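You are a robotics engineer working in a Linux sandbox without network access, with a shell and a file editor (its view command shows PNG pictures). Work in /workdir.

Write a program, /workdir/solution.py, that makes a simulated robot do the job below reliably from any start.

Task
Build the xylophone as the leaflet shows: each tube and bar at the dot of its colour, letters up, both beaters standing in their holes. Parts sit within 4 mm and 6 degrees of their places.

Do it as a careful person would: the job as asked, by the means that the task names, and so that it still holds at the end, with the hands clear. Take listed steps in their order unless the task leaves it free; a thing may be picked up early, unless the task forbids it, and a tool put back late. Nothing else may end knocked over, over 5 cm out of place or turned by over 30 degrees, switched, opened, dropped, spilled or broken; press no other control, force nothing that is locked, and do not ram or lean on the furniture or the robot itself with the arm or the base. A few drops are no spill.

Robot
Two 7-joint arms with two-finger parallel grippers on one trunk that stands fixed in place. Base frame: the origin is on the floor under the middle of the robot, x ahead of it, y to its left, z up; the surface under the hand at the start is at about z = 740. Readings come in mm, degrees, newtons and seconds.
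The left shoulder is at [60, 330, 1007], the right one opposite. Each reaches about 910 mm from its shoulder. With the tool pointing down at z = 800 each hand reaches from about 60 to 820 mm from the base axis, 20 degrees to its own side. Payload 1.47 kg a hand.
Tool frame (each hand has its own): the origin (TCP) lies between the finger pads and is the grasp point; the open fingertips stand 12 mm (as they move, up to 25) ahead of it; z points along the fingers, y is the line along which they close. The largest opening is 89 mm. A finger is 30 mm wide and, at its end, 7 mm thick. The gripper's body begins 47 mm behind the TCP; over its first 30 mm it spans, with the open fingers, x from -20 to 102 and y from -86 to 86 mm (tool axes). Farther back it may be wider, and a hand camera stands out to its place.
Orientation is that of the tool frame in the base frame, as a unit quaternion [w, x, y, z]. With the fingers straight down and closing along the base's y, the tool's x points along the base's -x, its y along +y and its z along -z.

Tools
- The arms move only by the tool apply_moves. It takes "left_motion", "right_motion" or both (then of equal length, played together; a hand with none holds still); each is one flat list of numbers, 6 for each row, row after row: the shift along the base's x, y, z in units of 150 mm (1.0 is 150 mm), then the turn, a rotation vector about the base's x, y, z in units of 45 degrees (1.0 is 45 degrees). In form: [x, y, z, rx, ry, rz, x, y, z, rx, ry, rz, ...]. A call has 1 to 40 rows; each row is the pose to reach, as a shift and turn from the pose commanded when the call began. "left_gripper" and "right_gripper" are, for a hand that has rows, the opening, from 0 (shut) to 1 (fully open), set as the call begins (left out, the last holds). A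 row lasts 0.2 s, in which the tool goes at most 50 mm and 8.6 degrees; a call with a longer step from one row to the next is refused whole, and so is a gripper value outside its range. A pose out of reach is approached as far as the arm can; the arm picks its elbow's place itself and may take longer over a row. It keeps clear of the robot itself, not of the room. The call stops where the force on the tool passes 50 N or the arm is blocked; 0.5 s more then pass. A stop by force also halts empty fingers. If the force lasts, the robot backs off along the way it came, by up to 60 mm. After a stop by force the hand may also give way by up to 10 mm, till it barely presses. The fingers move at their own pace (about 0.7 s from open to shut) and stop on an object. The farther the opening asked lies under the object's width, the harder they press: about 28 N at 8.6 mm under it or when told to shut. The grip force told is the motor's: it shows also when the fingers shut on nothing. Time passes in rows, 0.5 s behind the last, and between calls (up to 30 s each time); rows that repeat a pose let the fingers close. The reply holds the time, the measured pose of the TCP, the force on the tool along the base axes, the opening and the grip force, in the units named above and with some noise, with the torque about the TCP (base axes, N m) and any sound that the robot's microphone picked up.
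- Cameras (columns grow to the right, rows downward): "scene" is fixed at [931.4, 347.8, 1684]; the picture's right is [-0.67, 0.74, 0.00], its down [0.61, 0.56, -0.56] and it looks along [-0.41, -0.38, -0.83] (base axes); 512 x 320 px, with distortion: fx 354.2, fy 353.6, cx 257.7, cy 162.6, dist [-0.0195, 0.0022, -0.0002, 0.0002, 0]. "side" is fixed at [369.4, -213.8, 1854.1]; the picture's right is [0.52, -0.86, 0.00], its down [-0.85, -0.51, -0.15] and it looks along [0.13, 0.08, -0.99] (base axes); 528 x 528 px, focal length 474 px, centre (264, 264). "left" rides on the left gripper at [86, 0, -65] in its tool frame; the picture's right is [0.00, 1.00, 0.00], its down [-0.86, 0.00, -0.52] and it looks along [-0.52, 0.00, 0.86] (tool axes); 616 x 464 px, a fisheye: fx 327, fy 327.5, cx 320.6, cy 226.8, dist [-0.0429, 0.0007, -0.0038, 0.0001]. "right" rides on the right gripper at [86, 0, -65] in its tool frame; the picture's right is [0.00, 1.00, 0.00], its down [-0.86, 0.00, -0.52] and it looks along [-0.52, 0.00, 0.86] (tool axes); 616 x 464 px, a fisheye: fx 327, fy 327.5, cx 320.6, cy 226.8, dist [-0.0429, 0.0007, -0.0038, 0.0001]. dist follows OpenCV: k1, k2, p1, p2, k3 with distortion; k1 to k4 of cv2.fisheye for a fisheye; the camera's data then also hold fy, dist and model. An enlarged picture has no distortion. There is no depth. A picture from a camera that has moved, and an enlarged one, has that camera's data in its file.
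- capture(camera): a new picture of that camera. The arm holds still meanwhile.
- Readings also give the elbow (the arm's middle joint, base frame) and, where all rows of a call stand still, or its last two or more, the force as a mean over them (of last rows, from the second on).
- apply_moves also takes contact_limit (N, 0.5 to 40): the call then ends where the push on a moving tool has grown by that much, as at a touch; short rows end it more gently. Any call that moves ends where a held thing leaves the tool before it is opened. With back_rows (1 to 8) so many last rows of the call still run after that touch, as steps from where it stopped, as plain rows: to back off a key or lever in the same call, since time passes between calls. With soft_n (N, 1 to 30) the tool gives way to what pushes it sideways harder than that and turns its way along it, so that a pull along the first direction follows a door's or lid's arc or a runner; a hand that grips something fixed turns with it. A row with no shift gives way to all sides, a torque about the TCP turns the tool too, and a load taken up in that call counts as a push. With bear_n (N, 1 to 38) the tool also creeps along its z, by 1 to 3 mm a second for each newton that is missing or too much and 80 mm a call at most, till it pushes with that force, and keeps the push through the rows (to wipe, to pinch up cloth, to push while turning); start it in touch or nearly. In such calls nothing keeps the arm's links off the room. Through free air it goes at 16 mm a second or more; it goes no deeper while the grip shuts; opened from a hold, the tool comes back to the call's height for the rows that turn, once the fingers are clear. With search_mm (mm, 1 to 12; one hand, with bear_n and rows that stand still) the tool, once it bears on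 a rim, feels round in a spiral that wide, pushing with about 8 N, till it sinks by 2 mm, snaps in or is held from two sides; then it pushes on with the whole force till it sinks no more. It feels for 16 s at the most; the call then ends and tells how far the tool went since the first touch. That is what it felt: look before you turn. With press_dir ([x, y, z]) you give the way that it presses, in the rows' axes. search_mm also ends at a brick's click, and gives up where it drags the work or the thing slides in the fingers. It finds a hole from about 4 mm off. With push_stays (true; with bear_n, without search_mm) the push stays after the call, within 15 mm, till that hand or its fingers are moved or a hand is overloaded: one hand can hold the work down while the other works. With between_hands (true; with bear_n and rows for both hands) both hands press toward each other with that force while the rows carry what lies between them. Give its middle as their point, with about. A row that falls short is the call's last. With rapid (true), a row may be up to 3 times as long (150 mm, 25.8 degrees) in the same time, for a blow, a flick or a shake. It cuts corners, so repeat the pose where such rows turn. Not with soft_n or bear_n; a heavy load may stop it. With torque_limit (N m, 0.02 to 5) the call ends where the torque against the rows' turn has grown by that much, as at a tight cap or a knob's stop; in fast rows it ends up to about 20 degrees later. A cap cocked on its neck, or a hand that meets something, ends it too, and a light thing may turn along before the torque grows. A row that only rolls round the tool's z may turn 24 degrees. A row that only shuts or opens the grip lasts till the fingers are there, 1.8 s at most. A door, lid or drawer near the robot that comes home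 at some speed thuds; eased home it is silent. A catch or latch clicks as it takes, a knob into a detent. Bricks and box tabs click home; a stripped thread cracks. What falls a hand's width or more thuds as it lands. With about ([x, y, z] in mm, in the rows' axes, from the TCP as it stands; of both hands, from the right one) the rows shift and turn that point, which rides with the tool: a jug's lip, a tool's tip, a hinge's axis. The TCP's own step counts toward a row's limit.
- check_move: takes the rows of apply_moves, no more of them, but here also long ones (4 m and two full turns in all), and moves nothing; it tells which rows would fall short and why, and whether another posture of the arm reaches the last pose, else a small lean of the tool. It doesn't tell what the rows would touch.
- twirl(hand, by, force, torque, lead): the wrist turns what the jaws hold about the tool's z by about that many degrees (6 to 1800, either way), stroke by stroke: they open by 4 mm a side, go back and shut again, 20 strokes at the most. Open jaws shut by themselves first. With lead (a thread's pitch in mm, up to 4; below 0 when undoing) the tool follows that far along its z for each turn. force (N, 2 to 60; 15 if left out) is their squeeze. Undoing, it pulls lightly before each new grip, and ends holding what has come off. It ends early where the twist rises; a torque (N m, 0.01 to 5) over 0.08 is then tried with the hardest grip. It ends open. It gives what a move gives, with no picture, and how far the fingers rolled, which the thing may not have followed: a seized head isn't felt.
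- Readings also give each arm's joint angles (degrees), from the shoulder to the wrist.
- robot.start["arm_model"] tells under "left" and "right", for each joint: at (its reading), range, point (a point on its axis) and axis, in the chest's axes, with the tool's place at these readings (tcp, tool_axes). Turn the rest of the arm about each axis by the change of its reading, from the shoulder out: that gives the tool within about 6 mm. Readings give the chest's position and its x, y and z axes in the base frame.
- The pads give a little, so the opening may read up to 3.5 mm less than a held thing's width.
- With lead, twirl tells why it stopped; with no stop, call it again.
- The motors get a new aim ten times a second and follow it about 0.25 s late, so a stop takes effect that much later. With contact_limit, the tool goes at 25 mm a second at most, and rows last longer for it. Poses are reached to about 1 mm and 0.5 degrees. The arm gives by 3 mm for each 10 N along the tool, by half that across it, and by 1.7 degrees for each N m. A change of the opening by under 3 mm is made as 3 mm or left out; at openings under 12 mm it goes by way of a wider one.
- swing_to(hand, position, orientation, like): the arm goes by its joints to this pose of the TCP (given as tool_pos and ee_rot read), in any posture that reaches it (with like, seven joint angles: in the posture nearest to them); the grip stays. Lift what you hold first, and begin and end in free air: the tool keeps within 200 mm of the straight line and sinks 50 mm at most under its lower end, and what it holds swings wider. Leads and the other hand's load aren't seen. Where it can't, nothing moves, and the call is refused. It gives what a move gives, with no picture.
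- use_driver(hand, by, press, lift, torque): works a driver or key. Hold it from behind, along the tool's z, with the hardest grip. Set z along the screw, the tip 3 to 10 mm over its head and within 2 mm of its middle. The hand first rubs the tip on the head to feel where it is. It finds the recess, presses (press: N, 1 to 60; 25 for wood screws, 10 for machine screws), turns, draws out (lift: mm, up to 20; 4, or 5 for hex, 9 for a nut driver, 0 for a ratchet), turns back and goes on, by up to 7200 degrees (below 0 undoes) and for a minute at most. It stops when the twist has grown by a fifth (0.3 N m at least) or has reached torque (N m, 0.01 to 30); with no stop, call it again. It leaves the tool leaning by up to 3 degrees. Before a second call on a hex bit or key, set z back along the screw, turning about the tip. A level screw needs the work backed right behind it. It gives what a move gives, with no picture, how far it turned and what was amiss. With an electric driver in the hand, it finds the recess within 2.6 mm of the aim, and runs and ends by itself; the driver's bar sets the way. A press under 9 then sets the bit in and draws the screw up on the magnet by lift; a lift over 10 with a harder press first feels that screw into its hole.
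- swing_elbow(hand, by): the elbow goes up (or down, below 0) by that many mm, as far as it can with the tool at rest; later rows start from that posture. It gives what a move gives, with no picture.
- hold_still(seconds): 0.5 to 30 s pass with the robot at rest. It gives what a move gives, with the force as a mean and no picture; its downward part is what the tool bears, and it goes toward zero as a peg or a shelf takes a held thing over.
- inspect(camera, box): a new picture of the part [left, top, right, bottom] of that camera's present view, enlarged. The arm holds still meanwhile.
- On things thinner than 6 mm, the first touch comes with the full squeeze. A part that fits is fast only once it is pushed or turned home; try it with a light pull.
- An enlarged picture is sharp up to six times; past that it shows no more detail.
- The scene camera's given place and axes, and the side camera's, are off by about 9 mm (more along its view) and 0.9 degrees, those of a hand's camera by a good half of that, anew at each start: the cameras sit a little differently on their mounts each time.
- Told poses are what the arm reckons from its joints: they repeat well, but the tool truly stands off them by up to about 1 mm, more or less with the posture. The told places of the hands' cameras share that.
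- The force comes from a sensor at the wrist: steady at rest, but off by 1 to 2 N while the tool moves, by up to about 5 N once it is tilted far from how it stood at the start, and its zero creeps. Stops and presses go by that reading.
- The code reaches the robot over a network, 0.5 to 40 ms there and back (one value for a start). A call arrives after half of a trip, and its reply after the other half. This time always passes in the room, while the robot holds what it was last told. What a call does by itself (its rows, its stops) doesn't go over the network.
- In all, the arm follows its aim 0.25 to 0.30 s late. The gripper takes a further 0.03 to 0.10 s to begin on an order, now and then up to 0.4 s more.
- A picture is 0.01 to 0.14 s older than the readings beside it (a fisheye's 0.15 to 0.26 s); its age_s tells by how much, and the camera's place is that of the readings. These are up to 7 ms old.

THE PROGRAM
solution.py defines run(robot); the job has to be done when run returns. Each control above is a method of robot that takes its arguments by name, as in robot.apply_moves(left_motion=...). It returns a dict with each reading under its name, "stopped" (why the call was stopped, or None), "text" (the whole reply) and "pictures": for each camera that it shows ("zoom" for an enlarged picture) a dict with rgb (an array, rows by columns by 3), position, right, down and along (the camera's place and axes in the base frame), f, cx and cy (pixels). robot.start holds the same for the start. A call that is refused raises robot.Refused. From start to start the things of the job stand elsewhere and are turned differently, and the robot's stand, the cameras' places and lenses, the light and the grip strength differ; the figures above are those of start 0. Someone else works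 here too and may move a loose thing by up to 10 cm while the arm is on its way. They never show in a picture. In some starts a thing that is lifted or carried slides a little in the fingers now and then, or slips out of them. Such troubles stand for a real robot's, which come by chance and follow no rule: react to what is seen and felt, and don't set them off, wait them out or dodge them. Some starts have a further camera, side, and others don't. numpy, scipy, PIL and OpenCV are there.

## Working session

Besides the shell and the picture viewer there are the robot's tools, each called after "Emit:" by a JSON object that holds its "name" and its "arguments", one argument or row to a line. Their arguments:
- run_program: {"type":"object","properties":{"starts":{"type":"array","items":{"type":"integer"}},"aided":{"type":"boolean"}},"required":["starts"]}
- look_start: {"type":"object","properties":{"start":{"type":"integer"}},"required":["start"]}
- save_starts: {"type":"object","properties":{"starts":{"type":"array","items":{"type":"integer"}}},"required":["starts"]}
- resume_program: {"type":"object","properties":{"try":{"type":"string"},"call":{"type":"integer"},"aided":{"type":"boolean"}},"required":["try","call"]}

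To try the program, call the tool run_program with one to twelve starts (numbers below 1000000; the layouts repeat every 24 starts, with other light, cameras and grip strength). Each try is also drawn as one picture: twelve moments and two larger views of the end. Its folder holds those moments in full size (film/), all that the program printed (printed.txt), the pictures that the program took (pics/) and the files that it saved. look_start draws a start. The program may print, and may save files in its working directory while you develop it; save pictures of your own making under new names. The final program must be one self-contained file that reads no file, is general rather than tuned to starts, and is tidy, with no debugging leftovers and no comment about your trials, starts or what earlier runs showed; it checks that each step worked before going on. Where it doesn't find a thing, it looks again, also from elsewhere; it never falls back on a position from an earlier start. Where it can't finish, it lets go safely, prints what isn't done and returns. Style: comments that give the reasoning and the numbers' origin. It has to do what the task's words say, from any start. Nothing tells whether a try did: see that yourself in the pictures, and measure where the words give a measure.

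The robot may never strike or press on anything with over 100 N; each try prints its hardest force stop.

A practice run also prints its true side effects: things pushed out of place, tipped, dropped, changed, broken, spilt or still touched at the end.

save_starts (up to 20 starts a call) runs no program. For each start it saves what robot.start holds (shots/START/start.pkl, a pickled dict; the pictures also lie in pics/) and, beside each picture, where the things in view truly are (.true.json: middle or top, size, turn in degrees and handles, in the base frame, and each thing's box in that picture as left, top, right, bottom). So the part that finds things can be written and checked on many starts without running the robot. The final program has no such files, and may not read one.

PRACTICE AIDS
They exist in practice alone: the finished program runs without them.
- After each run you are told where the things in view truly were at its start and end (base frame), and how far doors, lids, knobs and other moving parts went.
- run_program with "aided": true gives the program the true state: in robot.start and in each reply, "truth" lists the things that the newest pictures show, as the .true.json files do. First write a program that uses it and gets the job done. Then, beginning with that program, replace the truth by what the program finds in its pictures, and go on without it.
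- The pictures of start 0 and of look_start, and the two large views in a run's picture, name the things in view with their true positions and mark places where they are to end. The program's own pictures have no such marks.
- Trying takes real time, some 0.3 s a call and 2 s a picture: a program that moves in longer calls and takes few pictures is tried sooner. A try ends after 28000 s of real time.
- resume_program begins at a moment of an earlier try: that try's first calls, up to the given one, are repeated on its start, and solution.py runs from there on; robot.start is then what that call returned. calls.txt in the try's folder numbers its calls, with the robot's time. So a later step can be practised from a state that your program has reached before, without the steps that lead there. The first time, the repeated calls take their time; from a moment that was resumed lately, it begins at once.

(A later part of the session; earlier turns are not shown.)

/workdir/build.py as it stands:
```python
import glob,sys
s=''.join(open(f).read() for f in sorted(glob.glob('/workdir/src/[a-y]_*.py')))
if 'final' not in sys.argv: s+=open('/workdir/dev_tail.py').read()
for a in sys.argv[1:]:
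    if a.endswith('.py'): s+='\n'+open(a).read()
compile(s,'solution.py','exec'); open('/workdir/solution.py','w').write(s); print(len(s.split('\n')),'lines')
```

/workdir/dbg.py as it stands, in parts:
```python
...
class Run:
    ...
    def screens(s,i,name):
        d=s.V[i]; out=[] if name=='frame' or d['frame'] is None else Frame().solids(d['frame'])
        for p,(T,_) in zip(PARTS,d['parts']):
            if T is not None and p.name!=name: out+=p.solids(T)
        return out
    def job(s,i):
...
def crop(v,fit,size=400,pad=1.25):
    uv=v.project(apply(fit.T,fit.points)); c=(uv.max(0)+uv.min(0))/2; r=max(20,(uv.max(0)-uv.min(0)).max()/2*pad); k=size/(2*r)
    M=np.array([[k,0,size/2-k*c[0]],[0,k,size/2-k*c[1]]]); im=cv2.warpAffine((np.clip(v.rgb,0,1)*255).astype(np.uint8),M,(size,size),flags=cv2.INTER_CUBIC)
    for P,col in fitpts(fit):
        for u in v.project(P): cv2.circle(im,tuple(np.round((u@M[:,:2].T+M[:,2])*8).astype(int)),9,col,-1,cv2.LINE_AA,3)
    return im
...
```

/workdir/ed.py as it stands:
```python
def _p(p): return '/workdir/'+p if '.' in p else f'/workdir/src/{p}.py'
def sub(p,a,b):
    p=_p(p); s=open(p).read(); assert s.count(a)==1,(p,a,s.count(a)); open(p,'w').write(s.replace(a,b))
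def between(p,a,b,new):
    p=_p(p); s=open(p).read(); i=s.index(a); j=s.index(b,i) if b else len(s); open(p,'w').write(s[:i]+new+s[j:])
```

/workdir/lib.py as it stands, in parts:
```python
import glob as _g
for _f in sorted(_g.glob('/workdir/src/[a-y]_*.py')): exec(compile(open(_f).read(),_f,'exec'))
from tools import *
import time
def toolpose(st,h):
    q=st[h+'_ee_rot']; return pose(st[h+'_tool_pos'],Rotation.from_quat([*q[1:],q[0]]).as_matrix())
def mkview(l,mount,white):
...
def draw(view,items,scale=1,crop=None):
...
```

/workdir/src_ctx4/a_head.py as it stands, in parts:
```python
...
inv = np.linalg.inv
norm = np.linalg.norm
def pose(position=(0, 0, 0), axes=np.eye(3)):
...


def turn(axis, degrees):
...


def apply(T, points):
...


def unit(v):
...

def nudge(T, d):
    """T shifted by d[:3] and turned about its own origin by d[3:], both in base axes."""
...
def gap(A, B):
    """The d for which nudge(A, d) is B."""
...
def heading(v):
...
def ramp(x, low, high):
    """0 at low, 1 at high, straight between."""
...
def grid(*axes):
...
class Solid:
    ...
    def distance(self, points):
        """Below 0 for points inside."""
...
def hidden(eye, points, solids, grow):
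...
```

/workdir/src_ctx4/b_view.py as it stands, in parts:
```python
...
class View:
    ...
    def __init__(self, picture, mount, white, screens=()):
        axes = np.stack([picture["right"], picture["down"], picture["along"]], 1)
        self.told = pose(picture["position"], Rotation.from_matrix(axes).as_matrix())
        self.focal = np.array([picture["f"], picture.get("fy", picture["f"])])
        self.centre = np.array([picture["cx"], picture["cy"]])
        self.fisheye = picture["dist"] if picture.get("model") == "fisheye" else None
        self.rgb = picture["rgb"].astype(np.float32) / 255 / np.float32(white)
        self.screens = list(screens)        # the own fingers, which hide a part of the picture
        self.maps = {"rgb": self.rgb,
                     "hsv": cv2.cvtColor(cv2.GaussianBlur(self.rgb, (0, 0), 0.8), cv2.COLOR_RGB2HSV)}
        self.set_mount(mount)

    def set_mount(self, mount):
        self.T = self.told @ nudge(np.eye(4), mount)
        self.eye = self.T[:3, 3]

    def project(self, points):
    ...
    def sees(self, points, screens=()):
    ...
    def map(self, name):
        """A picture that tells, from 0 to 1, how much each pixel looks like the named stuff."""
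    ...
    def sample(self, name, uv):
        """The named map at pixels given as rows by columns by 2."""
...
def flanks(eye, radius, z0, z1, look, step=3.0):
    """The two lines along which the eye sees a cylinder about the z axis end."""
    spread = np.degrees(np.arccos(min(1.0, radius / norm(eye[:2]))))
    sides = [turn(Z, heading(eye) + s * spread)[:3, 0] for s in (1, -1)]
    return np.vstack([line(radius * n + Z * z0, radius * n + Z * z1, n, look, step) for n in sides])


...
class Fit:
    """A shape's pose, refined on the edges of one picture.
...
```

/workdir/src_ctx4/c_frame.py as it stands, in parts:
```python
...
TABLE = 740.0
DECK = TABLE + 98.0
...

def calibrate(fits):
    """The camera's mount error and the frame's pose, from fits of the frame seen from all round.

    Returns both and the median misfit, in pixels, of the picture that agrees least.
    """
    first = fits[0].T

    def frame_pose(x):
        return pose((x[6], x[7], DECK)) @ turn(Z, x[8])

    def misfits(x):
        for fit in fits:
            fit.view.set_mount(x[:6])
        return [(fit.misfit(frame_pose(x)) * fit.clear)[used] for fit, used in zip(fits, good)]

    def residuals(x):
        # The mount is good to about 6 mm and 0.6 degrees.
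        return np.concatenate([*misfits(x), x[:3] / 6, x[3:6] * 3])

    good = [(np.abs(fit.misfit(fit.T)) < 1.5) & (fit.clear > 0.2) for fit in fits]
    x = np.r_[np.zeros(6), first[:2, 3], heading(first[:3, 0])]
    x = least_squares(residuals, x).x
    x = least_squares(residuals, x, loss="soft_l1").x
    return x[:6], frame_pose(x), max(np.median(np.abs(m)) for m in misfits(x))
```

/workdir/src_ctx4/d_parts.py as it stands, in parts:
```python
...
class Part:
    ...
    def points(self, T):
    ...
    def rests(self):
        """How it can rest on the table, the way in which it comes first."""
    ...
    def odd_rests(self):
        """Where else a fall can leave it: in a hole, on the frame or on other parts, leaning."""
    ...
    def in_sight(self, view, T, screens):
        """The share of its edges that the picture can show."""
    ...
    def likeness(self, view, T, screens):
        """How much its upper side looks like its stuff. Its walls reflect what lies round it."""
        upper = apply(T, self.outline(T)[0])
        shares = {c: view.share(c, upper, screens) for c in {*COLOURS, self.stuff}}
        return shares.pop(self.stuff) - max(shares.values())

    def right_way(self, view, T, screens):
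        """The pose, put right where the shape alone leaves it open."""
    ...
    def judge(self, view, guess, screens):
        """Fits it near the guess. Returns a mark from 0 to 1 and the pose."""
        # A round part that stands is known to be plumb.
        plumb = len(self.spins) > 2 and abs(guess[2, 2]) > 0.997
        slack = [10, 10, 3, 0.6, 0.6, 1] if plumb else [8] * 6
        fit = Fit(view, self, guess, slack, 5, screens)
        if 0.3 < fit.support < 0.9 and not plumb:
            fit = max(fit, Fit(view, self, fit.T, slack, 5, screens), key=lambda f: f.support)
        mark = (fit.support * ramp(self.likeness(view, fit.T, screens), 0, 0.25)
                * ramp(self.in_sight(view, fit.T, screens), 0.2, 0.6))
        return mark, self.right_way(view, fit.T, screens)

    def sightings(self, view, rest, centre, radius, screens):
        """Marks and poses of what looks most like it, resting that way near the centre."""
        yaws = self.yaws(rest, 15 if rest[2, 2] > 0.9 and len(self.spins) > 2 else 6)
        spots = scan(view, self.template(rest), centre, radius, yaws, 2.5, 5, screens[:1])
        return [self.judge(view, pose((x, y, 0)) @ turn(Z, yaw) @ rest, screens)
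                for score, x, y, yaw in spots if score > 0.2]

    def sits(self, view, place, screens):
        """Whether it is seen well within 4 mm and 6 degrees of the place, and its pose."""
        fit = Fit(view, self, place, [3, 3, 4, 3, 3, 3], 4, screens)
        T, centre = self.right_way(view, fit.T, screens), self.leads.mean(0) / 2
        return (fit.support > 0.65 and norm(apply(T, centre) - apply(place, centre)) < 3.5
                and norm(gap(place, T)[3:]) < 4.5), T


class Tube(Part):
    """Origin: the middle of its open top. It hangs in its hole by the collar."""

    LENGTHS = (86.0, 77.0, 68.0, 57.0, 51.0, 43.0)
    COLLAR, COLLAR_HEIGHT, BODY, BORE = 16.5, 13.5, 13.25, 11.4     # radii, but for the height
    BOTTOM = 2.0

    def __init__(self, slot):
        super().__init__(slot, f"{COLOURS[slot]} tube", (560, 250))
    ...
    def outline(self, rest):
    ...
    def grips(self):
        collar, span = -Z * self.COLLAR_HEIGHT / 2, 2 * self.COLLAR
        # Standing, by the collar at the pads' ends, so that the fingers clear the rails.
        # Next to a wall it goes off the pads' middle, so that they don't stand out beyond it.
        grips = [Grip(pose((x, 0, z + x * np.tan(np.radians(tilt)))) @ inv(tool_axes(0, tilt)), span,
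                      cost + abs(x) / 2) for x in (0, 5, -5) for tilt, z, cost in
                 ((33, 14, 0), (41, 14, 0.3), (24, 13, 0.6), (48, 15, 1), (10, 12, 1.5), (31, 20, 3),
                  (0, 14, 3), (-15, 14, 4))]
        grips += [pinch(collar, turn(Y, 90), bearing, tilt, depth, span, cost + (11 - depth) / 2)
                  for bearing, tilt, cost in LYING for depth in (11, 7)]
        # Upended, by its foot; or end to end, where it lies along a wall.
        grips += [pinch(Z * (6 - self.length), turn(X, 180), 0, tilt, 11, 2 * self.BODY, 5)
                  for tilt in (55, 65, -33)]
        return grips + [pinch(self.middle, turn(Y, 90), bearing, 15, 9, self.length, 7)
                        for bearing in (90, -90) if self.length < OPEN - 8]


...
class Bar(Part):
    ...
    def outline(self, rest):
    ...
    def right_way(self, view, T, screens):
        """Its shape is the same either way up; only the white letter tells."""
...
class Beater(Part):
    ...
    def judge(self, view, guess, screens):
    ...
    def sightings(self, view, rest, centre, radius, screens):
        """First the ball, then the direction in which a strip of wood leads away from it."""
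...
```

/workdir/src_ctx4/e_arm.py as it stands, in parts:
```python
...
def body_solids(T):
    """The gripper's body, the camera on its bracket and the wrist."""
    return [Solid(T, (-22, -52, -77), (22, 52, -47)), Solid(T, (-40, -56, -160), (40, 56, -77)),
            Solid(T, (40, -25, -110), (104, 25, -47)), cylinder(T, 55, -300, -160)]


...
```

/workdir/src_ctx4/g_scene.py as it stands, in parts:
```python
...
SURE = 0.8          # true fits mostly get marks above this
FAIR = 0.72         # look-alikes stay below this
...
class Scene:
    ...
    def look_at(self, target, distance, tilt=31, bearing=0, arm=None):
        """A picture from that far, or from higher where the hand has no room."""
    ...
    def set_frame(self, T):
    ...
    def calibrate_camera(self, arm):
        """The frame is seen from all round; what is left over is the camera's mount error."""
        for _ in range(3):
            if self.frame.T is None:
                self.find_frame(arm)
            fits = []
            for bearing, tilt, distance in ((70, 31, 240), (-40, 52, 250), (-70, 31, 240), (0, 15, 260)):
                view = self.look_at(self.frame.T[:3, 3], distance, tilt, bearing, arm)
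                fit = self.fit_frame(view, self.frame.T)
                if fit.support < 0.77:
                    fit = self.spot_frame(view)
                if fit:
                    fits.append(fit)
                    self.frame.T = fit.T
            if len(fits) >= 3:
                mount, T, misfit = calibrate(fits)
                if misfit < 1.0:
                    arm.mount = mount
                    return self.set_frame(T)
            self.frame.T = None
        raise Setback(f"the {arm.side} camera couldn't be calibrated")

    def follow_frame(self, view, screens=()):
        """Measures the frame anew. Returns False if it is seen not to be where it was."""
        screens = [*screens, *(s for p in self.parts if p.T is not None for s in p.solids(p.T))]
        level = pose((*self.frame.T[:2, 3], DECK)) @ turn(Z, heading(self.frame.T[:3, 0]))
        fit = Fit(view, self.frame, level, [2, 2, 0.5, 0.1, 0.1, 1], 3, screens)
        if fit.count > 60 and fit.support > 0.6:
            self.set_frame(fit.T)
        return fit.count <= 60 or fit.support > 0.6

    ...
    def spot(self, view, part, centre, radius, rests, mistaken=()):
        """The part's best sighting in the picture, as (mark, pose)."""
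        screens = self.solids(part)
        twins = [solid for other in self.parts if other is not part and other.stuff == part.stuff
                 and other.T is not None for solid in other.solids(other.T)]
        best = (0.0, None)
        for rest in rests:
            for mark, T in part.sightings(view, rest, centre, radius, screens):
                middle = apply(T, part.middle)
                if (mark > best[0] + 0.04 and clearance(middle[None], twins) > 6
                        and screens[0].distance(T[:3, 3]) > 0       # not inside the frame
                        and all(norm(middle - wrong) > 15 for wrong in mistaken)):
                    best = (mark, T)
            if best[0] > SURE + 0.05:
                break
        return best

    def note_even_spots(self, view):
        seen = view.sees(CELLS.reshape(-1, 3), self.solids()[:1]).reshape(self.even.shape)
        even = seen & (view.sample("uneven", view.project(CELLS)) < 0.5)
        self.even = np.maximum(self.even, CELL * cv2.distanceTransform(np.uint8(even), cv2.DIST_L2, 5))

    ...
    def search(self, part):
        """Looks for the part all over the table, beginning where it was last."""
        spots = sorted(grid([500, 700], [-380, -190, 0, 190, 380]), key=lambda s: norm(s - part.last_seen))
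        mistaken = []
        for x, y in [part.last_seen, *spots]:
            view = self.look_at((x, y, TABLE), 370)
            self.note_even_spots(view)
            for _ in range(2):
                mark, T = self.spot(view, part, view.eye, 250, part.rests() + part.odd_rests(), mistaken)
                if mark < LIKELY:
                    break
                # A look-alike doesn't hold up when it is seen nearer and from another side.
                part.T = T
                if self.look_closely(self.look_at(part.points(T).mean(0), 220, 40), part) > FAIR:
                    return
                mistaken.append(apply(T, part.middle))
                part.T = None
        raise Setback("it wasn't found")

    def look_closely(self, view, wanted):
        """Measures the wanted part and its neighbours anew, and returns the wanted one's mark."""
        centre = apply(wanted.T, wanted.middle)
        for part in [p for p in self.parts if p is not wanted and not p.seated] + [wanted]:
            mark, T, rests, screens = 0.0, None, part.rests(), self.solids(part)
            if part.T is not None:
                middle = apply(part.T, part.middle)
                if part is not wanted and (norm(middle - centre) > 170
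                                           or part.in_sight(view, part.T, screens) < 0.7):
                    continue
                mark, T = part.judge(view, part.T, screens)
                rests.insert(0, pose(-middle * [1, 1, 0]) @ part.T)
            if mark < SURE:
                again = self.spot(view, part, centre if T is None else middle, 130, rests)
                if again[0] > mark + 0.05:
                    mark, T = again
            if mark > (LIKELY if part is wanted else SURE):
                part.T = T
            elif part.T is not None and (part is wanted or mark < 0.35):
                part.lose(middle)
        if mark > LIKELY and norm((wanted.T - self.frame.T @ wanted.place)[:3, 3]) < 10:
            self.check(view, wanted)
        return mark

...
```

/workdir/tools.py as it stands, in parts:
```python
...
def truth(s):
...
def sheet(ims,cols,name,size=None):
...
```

```bash
cd /workdir && export OMP_NUM_THREADS=1 && python3 - <<'E'
from ed import *
# calibration
between('c_frame','def calibrate(fits):',None,'''def calibrate(fits):
    """The camera's mount error and the frame's pose, from fits of the frame seen from all round.

    Returns both, and how far the worst fit is then off, in units of the expected error.
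    """
    def frame_pose(x):
        return pose((x[6], x[7], DECK)) @ turn(Z, x[8])

    def misfits(x):
        mount = nudge(np.eye(4), x[:6])
        gaps = [gap(frame_pose(x), fit.view.told @ mount @ inv(fit.view.T) @ fit.T) for fit in fits]
        return np.ravel(np.divide(gaps, [1, 1, 1.5, 0.3, 0.3, 0.15]))       # mostly the arm's errors

    start = np.r_[np.zeros(6), fits[0].T[:2, 3], heading(fits[0].T[:3, 0])]
    # The mount itself is told to about 5 mm and 0.4 degrees along each axis.
    x = least_squares(lambda x: np.r_[misfits(x), x[:3] / 5, x[3:6] / 0.4], start).x
    return x[:6], frame_pose(x), np.abs(misfits(x)).max()
''')
sub('b_view','''        self.set_mount(mount)

    def set_mount(self, mount):
        self.T = self.told @ nudge(np.eye(4), mount)
        self.eye = self.T[:3, 3]
''','')
sub('b_view','''        self.focal = np.array''','''        self.T = self.told @ nudge(np.eye(4), mount)
        self.eye = self.T[:3, 3]
        self.focal = np.array''')
sub('b_view','min(1.0, radius / norm(eye[:2]))','radius / max(radius, norm(eye[:2]))')
sub('g_scene','''            for bearing, tilt, distance in ((70, 31, 240), (-40, 52, 250), (-70, 31, 240), (0, 15, 260)):
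                view = self.look_at(self.frame.T[:3, 3], distance, tilt, bearing, arm)
''','''            # Only views off its middle tell the camera's roll from the frame's turn.
            for x, y, bearing, tilt in ((0, 130, 70, 31), (0, 0, -40, 52), (0, -80, -70, 31),
                                        (-100, 0, 0, 31), (0, 0, 0, 15)):
                view = self.look_at(self.frame.T[:3, 3] + (x, y * arm.sign, 0), 260, tilt, bearing, arm)
''')
sub('g_scene','''            if len(fits) >= 3:
                mount, T, misfit = calibrate(fits)
                if misfit < 1.0:''','''            if len(fits) >= 4:
                mount, T, misfit = calibrate(fits)
                if misfit < 5:''')
sub('g_scene','''        if fit.count > 60 and fit.support > 0.6:
            self.set_frame(fit.T)
''','''        if fit.support < SURE:
            wider = Fit(view, self.frame, level, [8, 8, 0.5, 0.1, 0.1, 3], 8, screens)
            fit = wider if wider.support > max(fit.support + 0.1, FAIR) else fit
        if fit.count > 60 and fit.support > 0.6:
            self.set_frame(fit.T)
''')
# sightings
between('g_scene','        best = (0.0, None)\n        for rest in rests:','    def note_even_spots','''        found = [(0.0, None)]

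        def possible(T):
            """Not inside the frame, and not the other part of its colour, seen nearer than it is."""
            beyond = 2 * apply(T, part.outline(T)[0]) - view.eye
            return (screens[0].distance(T[:3, 3]) > 0 and hidden(view.eye, beyond, twins, 2).mean() < 0.5
                    and all(norm(apply(T, part.middle) - wrong) > 15 for wrong in mistaken))

        for order, rest in enumerate(rests):
            found += [(mark - 0.03 * (order > 0), T) for mark, T in
                      part.sightings(view, rest, centre, radius, screens) if possible(T)]
            found.sort(key=lambda sighting: -sighting[0])
            if found[0][0] > SURE + 0.05:
                return found[0]
        better = [part.shake(view, *sighting, screens) for sighting in found[:4] if sighting[0] > 0.35]
        return max([found[0], *(s for s in better if possible(s[1]))], key=lambda sighting: sighting[0])

''')
sub('g_scene','''                mark, T = part.judge(view, part.T, screens)
''','''                mark, T = part.shake(view, *part.judge(view, part.T, screens), screens)
''')
sub('g_scene','''                mark, T = self.spot(view, part, view.eye, 250, part.rests() + part.odd_rests(), mistaken)
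''','''                mark, T = self.spot(view, part, view.eye, 250, part.rests() + part.odd_rests(), mistaken)
''')
sub('d_parts','''        return shares.pop(self.stuff) - max(shares.values())
''','''        return shares.pop(self.stuff) - max(shares.values()) / 2        # in the shade, yellow is half orange
''')
sub('d_parts','''        if 0.3 < fit.support < 0.9 and not plumb:
            fit = max(fit, Fit(view, self, fit.T, slack, 5, screens), key=lambda f: f.support)
        mark = (fit.support * ramp(self.likeness(view, fit.T, screens), 0, 0.25)
                * ramp(self.in_sight(view, fit.T, screens), 0.2, 0.6))
        return mark, self.right_way(view, fit.T, screens)
''','''        if 0.3 < fit.support < 0.9 and not plumb:
            fit = max(fit, Fit(view, self, fit.T, slack, 5, screens), key=lambda f: f.support)
        mark = (fit.support * ramp(self.likeness(view, fit.T, screens), 0, 0.25)
                * ramp(self.in_sight(view, fit.T, screens), 0.2, 0.6))
        # The distance is what a picture tells worst, and nothing lies below the table's top.
        sight = view.eye - apply(fit.T, self.middle)
        sunk = max(0, TABLE - self.points(fit.T)[:, 2].min())
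        return (mark * ramp(sunk, 30, 12),
                self.right_way(view, pose(sight * sunk / sight[2]) @ fit.T, screens))

    def shake(self, view, mark, T, screens):
        """A fit may settle in a wrong attitude; so it is begun anew from all round, while that helps."""
        while 0.2 < mark < 0.88:
            middle = apply(T, self.middle)
            shifts = [np.r_[unit(view.eye - middle) * d, 0, 0, 0] for d in (12, -12)]
            turns = [np.r_[0, 0, 0, axis * a] for axis in T[:3, :3].T for a in (14, -14)]
            best = max((self.judge(view, nudge(T @ pose(self.middle), d) @ pose(-self.middle), screens)
                        for d in shifts + turns), key=lambda sighting: sighting[0])
            if best[0] < mark + 0.05:
                break
            mark, T = best
        return mark, T
''')
between('d_parts','''        """Whether it is seen well within 4 mm and 6''','class Tube','''        """Whether it is seen in its place, and its pose.

        Level and so low, it can only be in its hole or on its pins, whose play is under 2 mm.
        """
        fit = Fit(view, self, place, [4, 4, 4, 3, 3, 3], 6, screens)
        T = self.right_way(view, fit.T, screens)
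        off = gap(place, T)
        return fit.support > 0.65 and norm(off[:2]) < 8 and abs(off[2]) < 4.5 and norm(off[3:]) < 4.5, T


''')
sub('d_parts','(0, 14, 3), (-15, 14, 4))]','(0, 14, 3), (-7, 14, 3.5), (-15, 14, 4))]')
sub('e_arm','(-40, -56, -160), (40, 56, -77)','(-46, -56, -160), (40, 56, -77)')
E
grep -n "set_mount" *.py | grep -v solution | head; python3 build.py; cat > t18.py <<'E'
from dbg import *
# replay searches: run view part
r=Run(sys.argv[1]); p0=sys.argv[2].replace('_',' ')
for i in map(int,sys.argv[3:]):
    J=r.job(i); p=[q for q in J.parts if q.name==p0][0]; v=r.view(i); t0=time.time()
    if p.T is None: m,T=J.spot(v,p,v.eye,250,p.rests()+p.odd_rests()); k='spot'
    else: m=J.look_closely(v,p); T=p.T; k='close'
    print(i,k,round(m,2),T is not None and (T[:3,3].round(),T[:3,2].round(2)),round(time.time()-t0,1),flush=True)
E
(python3 t18.py 016_start45 yellow_tube 23 25 26 27 28 29 30 31 32 33 > o1.txt 2>&1 &); python3 t18.py 016_start45 yellow_tube 34 35 37 40 43 49 52 53; python3 t18.py 016_start34 orange_bar 60; sleep 8; cat o1.txt
```

```text
1881 lines
34 close 0.84 (array([671., 252., 802.]), array([0.59, 0.11, 0.8 ])) 5.6
35 spot 0.29 (array([794., -70., 775.]), array([ 0.,  0., -1.])) 16.4
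37 spot 0.83 (array([678., 277., 758.]), array([ 0.77,  0.6 , -0.22])) 22.3
40 spot 0.23 (array([672.,  49., 948.]), array([ 0., -0.,  1.])) 18.2
43 spot 0.51 (array([ 485., -207.,  899.]), array([-0.01,  0.99, -0.12])) 18.4
49 spot 0.24 (array([ 477., -297.,  926.]), array([-0., -0.,  1.])) 17.7
52 spot 0.22 (array([ 476., -330.,  880.]), array([-0., -0., -1.])) 17.7
53 close 0.37 False 2.6
60 close 0.71 (array([ 787., -362.,  765.]), array([0.03, 0.  , 1.  ])) 6.3
23 spot 0.87 (array([672., 254., 802.]), array([0.6 , 0.11, 0.79])) 20.2
25 close 0.81 (array([672., 253., 806.]), array([0.6 , 0.12, 0.79])) 6.2
26 spot 0.63 (array([668., 252., 809.]), array([-0.25, -0.11,  0.96])) 19.2
27 close 0.88 (array([672., 253., 804.]), array([0.59, 0.11, 0.8 ])) 7.9
28 spot 0.9 (array([670., 253., 805.]), array([-0.39, -0.36,  0.85])) 18.2
29 close 0.57 False 10.3
30 spot 0.69 (array([670., 259., 818.]), array([0.33, 0.26, 0.91])) 19.9
31 spot 0.76 (array([677., 255., 795.]), array([0.73, 0.15, 0.67])) 21.0
32 close 0.88 (array([671., 252., 804.]), array([0.6 , 0.12, 0.79])) 5.7
```

```bash
cd /workdir && export OMP_NUM_THREADS=1 && cat > t11.py <<'E'
from dbg import *
print(truth(10)['orange bar'],truth(1)['orange bar'])
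r=Run('016_start34'); p=BY['orange bar']; ims=[]
for i in (60,6):
  v=r.view(i); sc=r.screens(i,p.name); T0=r.V[61]['parts'][7][0]
  for roll in (0,15,25,35,45,55):
    T=pose((789,-363,753))@turn(Z,-5)@turn(Y,roll)@pose(Z*7)
    m,T=p.judge(v,T,sc); print(i,roll,round(m,2),T[:3,3].round(),T[:3,2].round(2))
    if roll==35: ims.append(crop(v,Fit(v,p,T,[.01]*6,1,sc),600))
  for rest in p.rests()[:2]:
    print([ (round(m,2),T[:3,3].round().tolist(),T[:3,2].round(2).tolist()) for m,T in p.sightings(v,rest,(789,-363),130,sc)])
sheet(ims,2,'a')
E
python3 t11.py
```

```text
{'name': 'orange bar', 'centre': [789.0, -363.0, 753.0], 'size': [32.0, 179.0, 14.0], 'yaw': -5.0, 'tilt': 27, 'foot_top_z': [740.0, 767.0], 'box': [287, 78, 355, 120]} {'name': 'orange bar', 'centre': [786.0, -350.0, 758.0], 'size': [32.0, 179.0, 14.0], 'yaw': 21.0, 'tilt': 13, 'foot_top_z': [740.0, 775.0], 'box': [236, 79, 273, 138]}
60 0 0.72 [ 787. -362.  765.] [ 0.02 -0.    1.  ]
60 15 0.93 [ 793. -363.  760.] [ 0.44 -0.04  0.89]
60 25 0.93 [ 793. -363.  760.] [ 0.45 -0.04  0.89]
60 35 0.93 [ 793. -363.  760.] [ 0.45 -0.04  0.89]
60 45 0.92 [ 793. -363.  760.] [ 0.45 -0.04  0.89]
60 55 0.52 [ 792. -364.  765.] [ 0.69 -0.03  0.72]
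[(np.float64(0.72), [787.0, -362.0, 765.0], [0.02, -0.0, 1.0]), (np.float64(0.7), [788.0, -362.0, 763.0], [-0.04, 0.01, 1.0]), (np.float64(0.67), [783.0, -387.0, 754.0], [-0.08, -0.0, -1.0]), (np.float64(0.67), [783.0, -387.0, 755.0], [-0.1, 0.0, -1.0]), (np.float64(0.61), [783.0, -404.0, 768.0], [0.08, -0.01, 1.0])]
[(np.float64(0.73), [787.0, -362.0, 766.0], [0.06, 0.01, 1.0]), (np.float64(0.69), [787.0, -363.0, 764.0], [-0.48, 0.04, 0.88]), (np.float64(0.61), [791.0, -385.0, 758.0], [0.58, -0.05, -0.82]), (np.float64(0.65), [784.0, -389.0, 750.0], [-0.44, 0.02, -0.9]), (np.float64(0.57), [781.0, -409.0, 771.0], [-0.59, 0.05, 0.8])]
6 0 0.79 [ 787. -364.  766.] [-0.12 -0.02  0.99]
6 15 1.0 [ 793. -363.  761.] [ 0.43 -0.02  0.9 ]
6 25 1.0 [ 793. -363.  761.] [ 0.44 -0.02  0.9 ]
6 35 1.0 [ 793. -363.  761.] [ 0.44 -0.02  0.9 ]
6 45 1.0 [ 793. -363.  761.] [ 0.44 -0.03  0.9 ]
6 55 1.0 [ 793. -363.  760.] [ 0.45 -0.03  0.89]
[(np.float64(0.79), [787.0, -364.0, 766.0], [-0.12, -0.03, 0.99]), (np.float64(0.8), [788.0, -364.0, 766.0], [-0.09, -0.08, 0.99]), (np.float64(0.6), [790.0, -337.0, 758.0], [0.06, -0.02, -1.0]), (np.float64(0.61), [786.0, -384.0, 757.0], [0.08, -0.03, -1.0]), (np.float64(0.63), [788.0, -347.0, 770.0], [-0.07, 0.02, 1.0])]
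[(np.float64(0.79), [787.0, -364.0, 768.0], [-0.25, -0.02, 0.97]), (np.float64(0.79), [787.0, -364.0, 769.0], [-0.07, -0.07, 0.99]), (np.float64(0.63), [793.0, -337.0, 761.0], [0.35, -0.05, -0.93]), (np.float64(0.62), [787.0, -346.0, 776.0], [0.03, 0.01, 1.0]), (np.float64(0.66), [790.0, -379.0, 757.0], [0.32, -0.01, -0.95])]
```

```bash
cd /workdir && export OMP_NUM_THREADS=1 && python3 - <<'E'
from ed import *
between('d_parts','            middle = apply(T, self.middle)\n            shifts','            if best[0] < mark + 0.05','''            away = unit(apply(T, self.middle) - view.eye)
            turns = [np.eye(4), *(turn(axis, a) for axis in (X, Y) for a in (13, -13, 27, -27))]
            guesses = [pose(away * d) @ T @ pose(self.middle) @ A @ pose(-self.middle)
                       for A in turns for d in (8, -6)]
            best = max((self.judge(view, guess, screens) for guess in guesses), key=lambda s: s[0])
''')
E
(python3 t18.py 016_start45 yellow_tube 26 28 29 30 31 37 > o1.txt 2>&1 &); python3 t18.py 016_start34 orange_bar 60; python3 t18.py 016_start25 orange_bar 52 55 53 56; python3 t18.py 016_start30 orange_tube 24; sleep 45; cat o1.txt
```

```text
60 close 0.94 (array([ 793., -363.,  760.]), array([ 0.45, -0.04,  0.89])) 3.9
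52 close 0.6 False 14.5
55 close 0.09 False 2.0
53 spot 0.76 (array([ 826., -465.,  788.]), array([ 0.06,  0.97, -0.25])) 43.7
56 spot 0.8 (array([ 816., -458.,  801.]), array([ 0.06,  0.88, -0.46])) 49.0
24 close 0.94 (array([473.,   8., 758.]), array([0.48, 0.88, 0.06])) 1.9
26 spot 0.59 (array([690., 247., 756.]), array([ 1.  , -0.02, -0.03])) 27.2
28 spot 0.91 (array([670., 253., 804.]), array([-0.4 , -0.36,  0.84])) 24.6
29 close 0.86 (array([671., 253., 802.]), array([0.59, 0.11, 0.8 ])) 15.2
30 spot 0.68 (array([670., 255., 808.]), array([0.36, 0.27, 0.9 ])) 27.6
31 spot 0.78 (array([677., 255., 795.]), array([0.73, 0.14, 0.67])) 35.9
37 spot 0.85 (array([678., 278., 756.]), array([ 0.76,  0.61, -0.23])) 29.4
```

```bash
cd /workdir && export OMP_NUM_THREADS=1 && python3 dbg.py 016_start25 52: 53: 55: ; grep -A12 "close v51" runs/016_start25/log.txt | grep "#" | cut -c1-130
```

```text
  #237 r apply n6  [770.3, -326.7, 1015.8] F [-0.3, 0.6, -0.5] w 50.0 q [21, 50, -30, 44, -2, 79, 77] t 370.3 
  #238 r swing n0  [837.4, -366.1, 1014.1] F [-0.4, 0.6, -0.5] w 50.0 q [11, 47, -7, 56, -45, 55, 78] t 371.9 
  #239 r apply n6 {'right_gripper': 0.16} [837.8, -367.0, 842.3] F [0.0, 0.7, -0.6] w 14.0 q [12, 57, -13, 64, -50, 41, 94] t 373.
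  #240 VIEW 52
  #241 r apply n6  [838.2, -366.8, 1014.2] F [-0.6, 0.3, -0.9] w 14.0 q [11, 47, -9, 57, -43, 54, 78] t 377.1 
  #242 r swing n0  [803.4, -371.5, 1013.1] F [-0.6, 1.0, -0.3] w 14.0 q [-30, 38, 39, 75, -34, 44, 17] t 379.1 
  #243 r apply n2 {'right_gripper': 1.0} [804.2, -371.2, 1010.3] F [-0.5, 0.4, -0.2] w 88.8 q [-30, 39, 39, 74, -33, 44, 17] t 380
  #244 VIEW 53
  #245 r swing n0  [766.2, -464.7, 1014.2] F [-0.3, 0.5, -0.3] w 88.8 q [-49, 32, 46, 92, -44, 27, 28] t 408.5 
```

View /workdir/v/a.png

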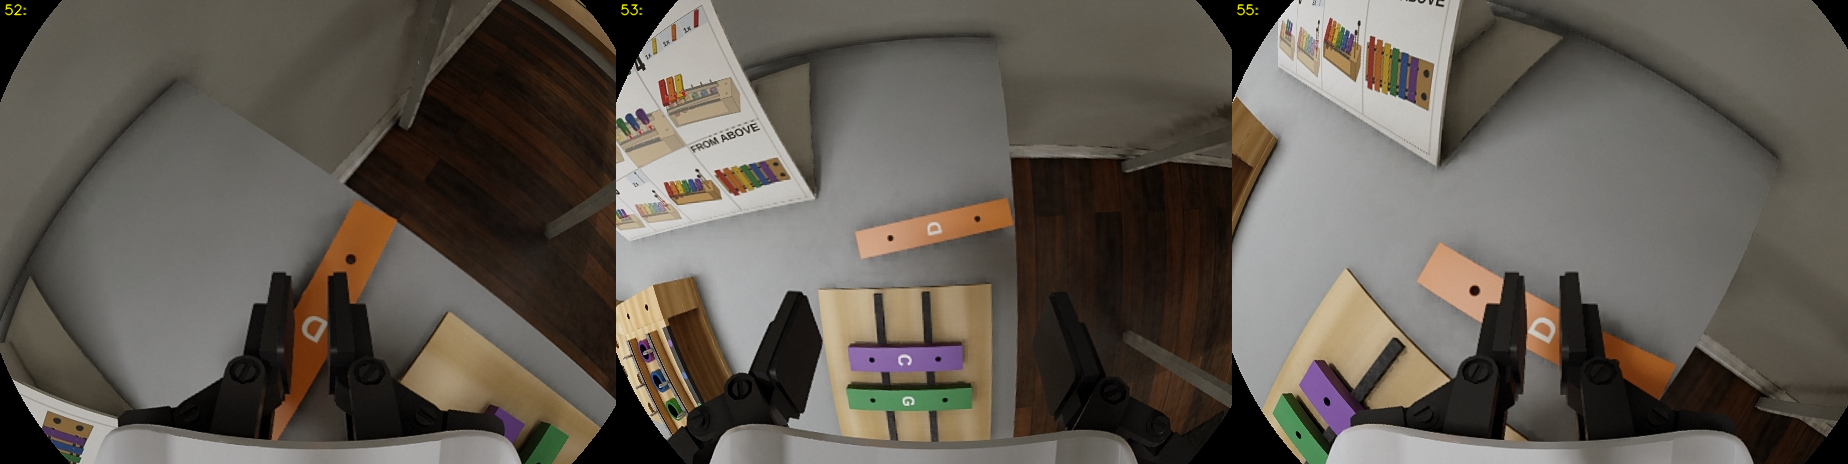

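```bash
cd /workdir && export OMP_NUM_THREADS=1 && cat > t11.py <<'E'
from dbg import *
np.set_printoptions(precision=2,suppress=True,linewidth=150)
r=Run('016_start25'); p=BY['orange bar']; T=r.V[52]['parts'][7][0]
for i in (52,53,55):
    v=r.view(i); P=apply(T,grid([8],np.linspace(-80,80,7),[0])); P=P[v.sees(P)]; h=v.sample('hsv',v.project(P)[None])[0]; print(i,h.T, np.percentile(v.map('hsv')[...,2],80))
    f=Fit(v,p,T,[8]*6,5,r.screens(i,p.name)); print(f.support,p.in_sight(v,f.T,[]))
for d in sorted(glob.glob('runs/01[46]_*')):
    r=Run(os.path.basename(d)); v=r.view(10); F=r.V[14]['frame']; P=apply(F,grid([128,145,162],[-60,-15,15,60],[0])); h=v.sample('hsv',v.project(P)[None])[0]; print(d[5:],np.percentile(h,[10,90],axis=0).T.ravel())
E
python3 t11.py
```

```text
52 [[26.88 26.16 24.12 31.46]
 [ 0.79  0.75  0.69  0.2 ]
 [ 0.59  0.57  0.4   0.55]] 0.448419
0.9814814814814815 0.39705882352941174
53 [[26.77 26.4  25.72 25.23 24.49 23.78 23.77]
 [ 0.71  0.65  0.58  0.43  0.43  0.37  0.36]
 [ 0.65  0.68  0.72  0.73  0.76  0.8   0.82]] 0.6192588
0.8795817090910744 1.0
55 [[24.96 24.03 24.41]
 [ 0.59  0.39  0.42]
 [ 0.67  0.79  0.8 ]] 0.6331001
0.7695049818938631 0.4485294117647059
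014_start2 [33.93 35.11  0.34  0.39  0.68  0.7 ]
014_start5 [33.67 35.    0.31  0.37  0.68  0.71]
014_start6 [33.5  34.76  0.4   0.46  0.64  0.71]
014_start7 [30.6  33.73  0.47  0.61  0.34  0.54]
016_start24 [30.45 33.77  0.36  0.63  0.14  0.53]
016_start25 [35.72 37.37  0.27  0.3   0.81  0.84]
016_start30 [32.67 34.73  0.37  0.49  0.55  0.63]
016_start34 [34.32 35.45  0.41  0.43  0.67  0.72]
016_start35 [33.6  35.04  0.32  0.36  0.67  0.7 ]
016_start39 [30.53 32.82  0.47  0.59  0.39  0.53]
016_start45 [31.9  35.74  0.24  0.43  0.06  0.71]
016_start47 [32.13 33.85  0.5   0.57  0.36  0.62]
```

```bash
cd /workdir; wc -l src/*.py; ls runs | tail -20
```

```text
  147 src/a_head.py
  242 src/b_view.py
   94 src/c_frame.py
  405 src/d_parts.py
  209 src/e_arm.py
  109 src/f_plan.py
  266 src/g_scene.py
  328 src/h_job.py
 1800 total
010_start12
010_start4
010_start8
011_start8
012_start1
012_start8
013_start1
014_start2
014_start5
014_start6
014_start7
015_start6
016_start24
016_start25
016_start30
016_start34
016_start35
016_start39
016_start45
016_start47
```

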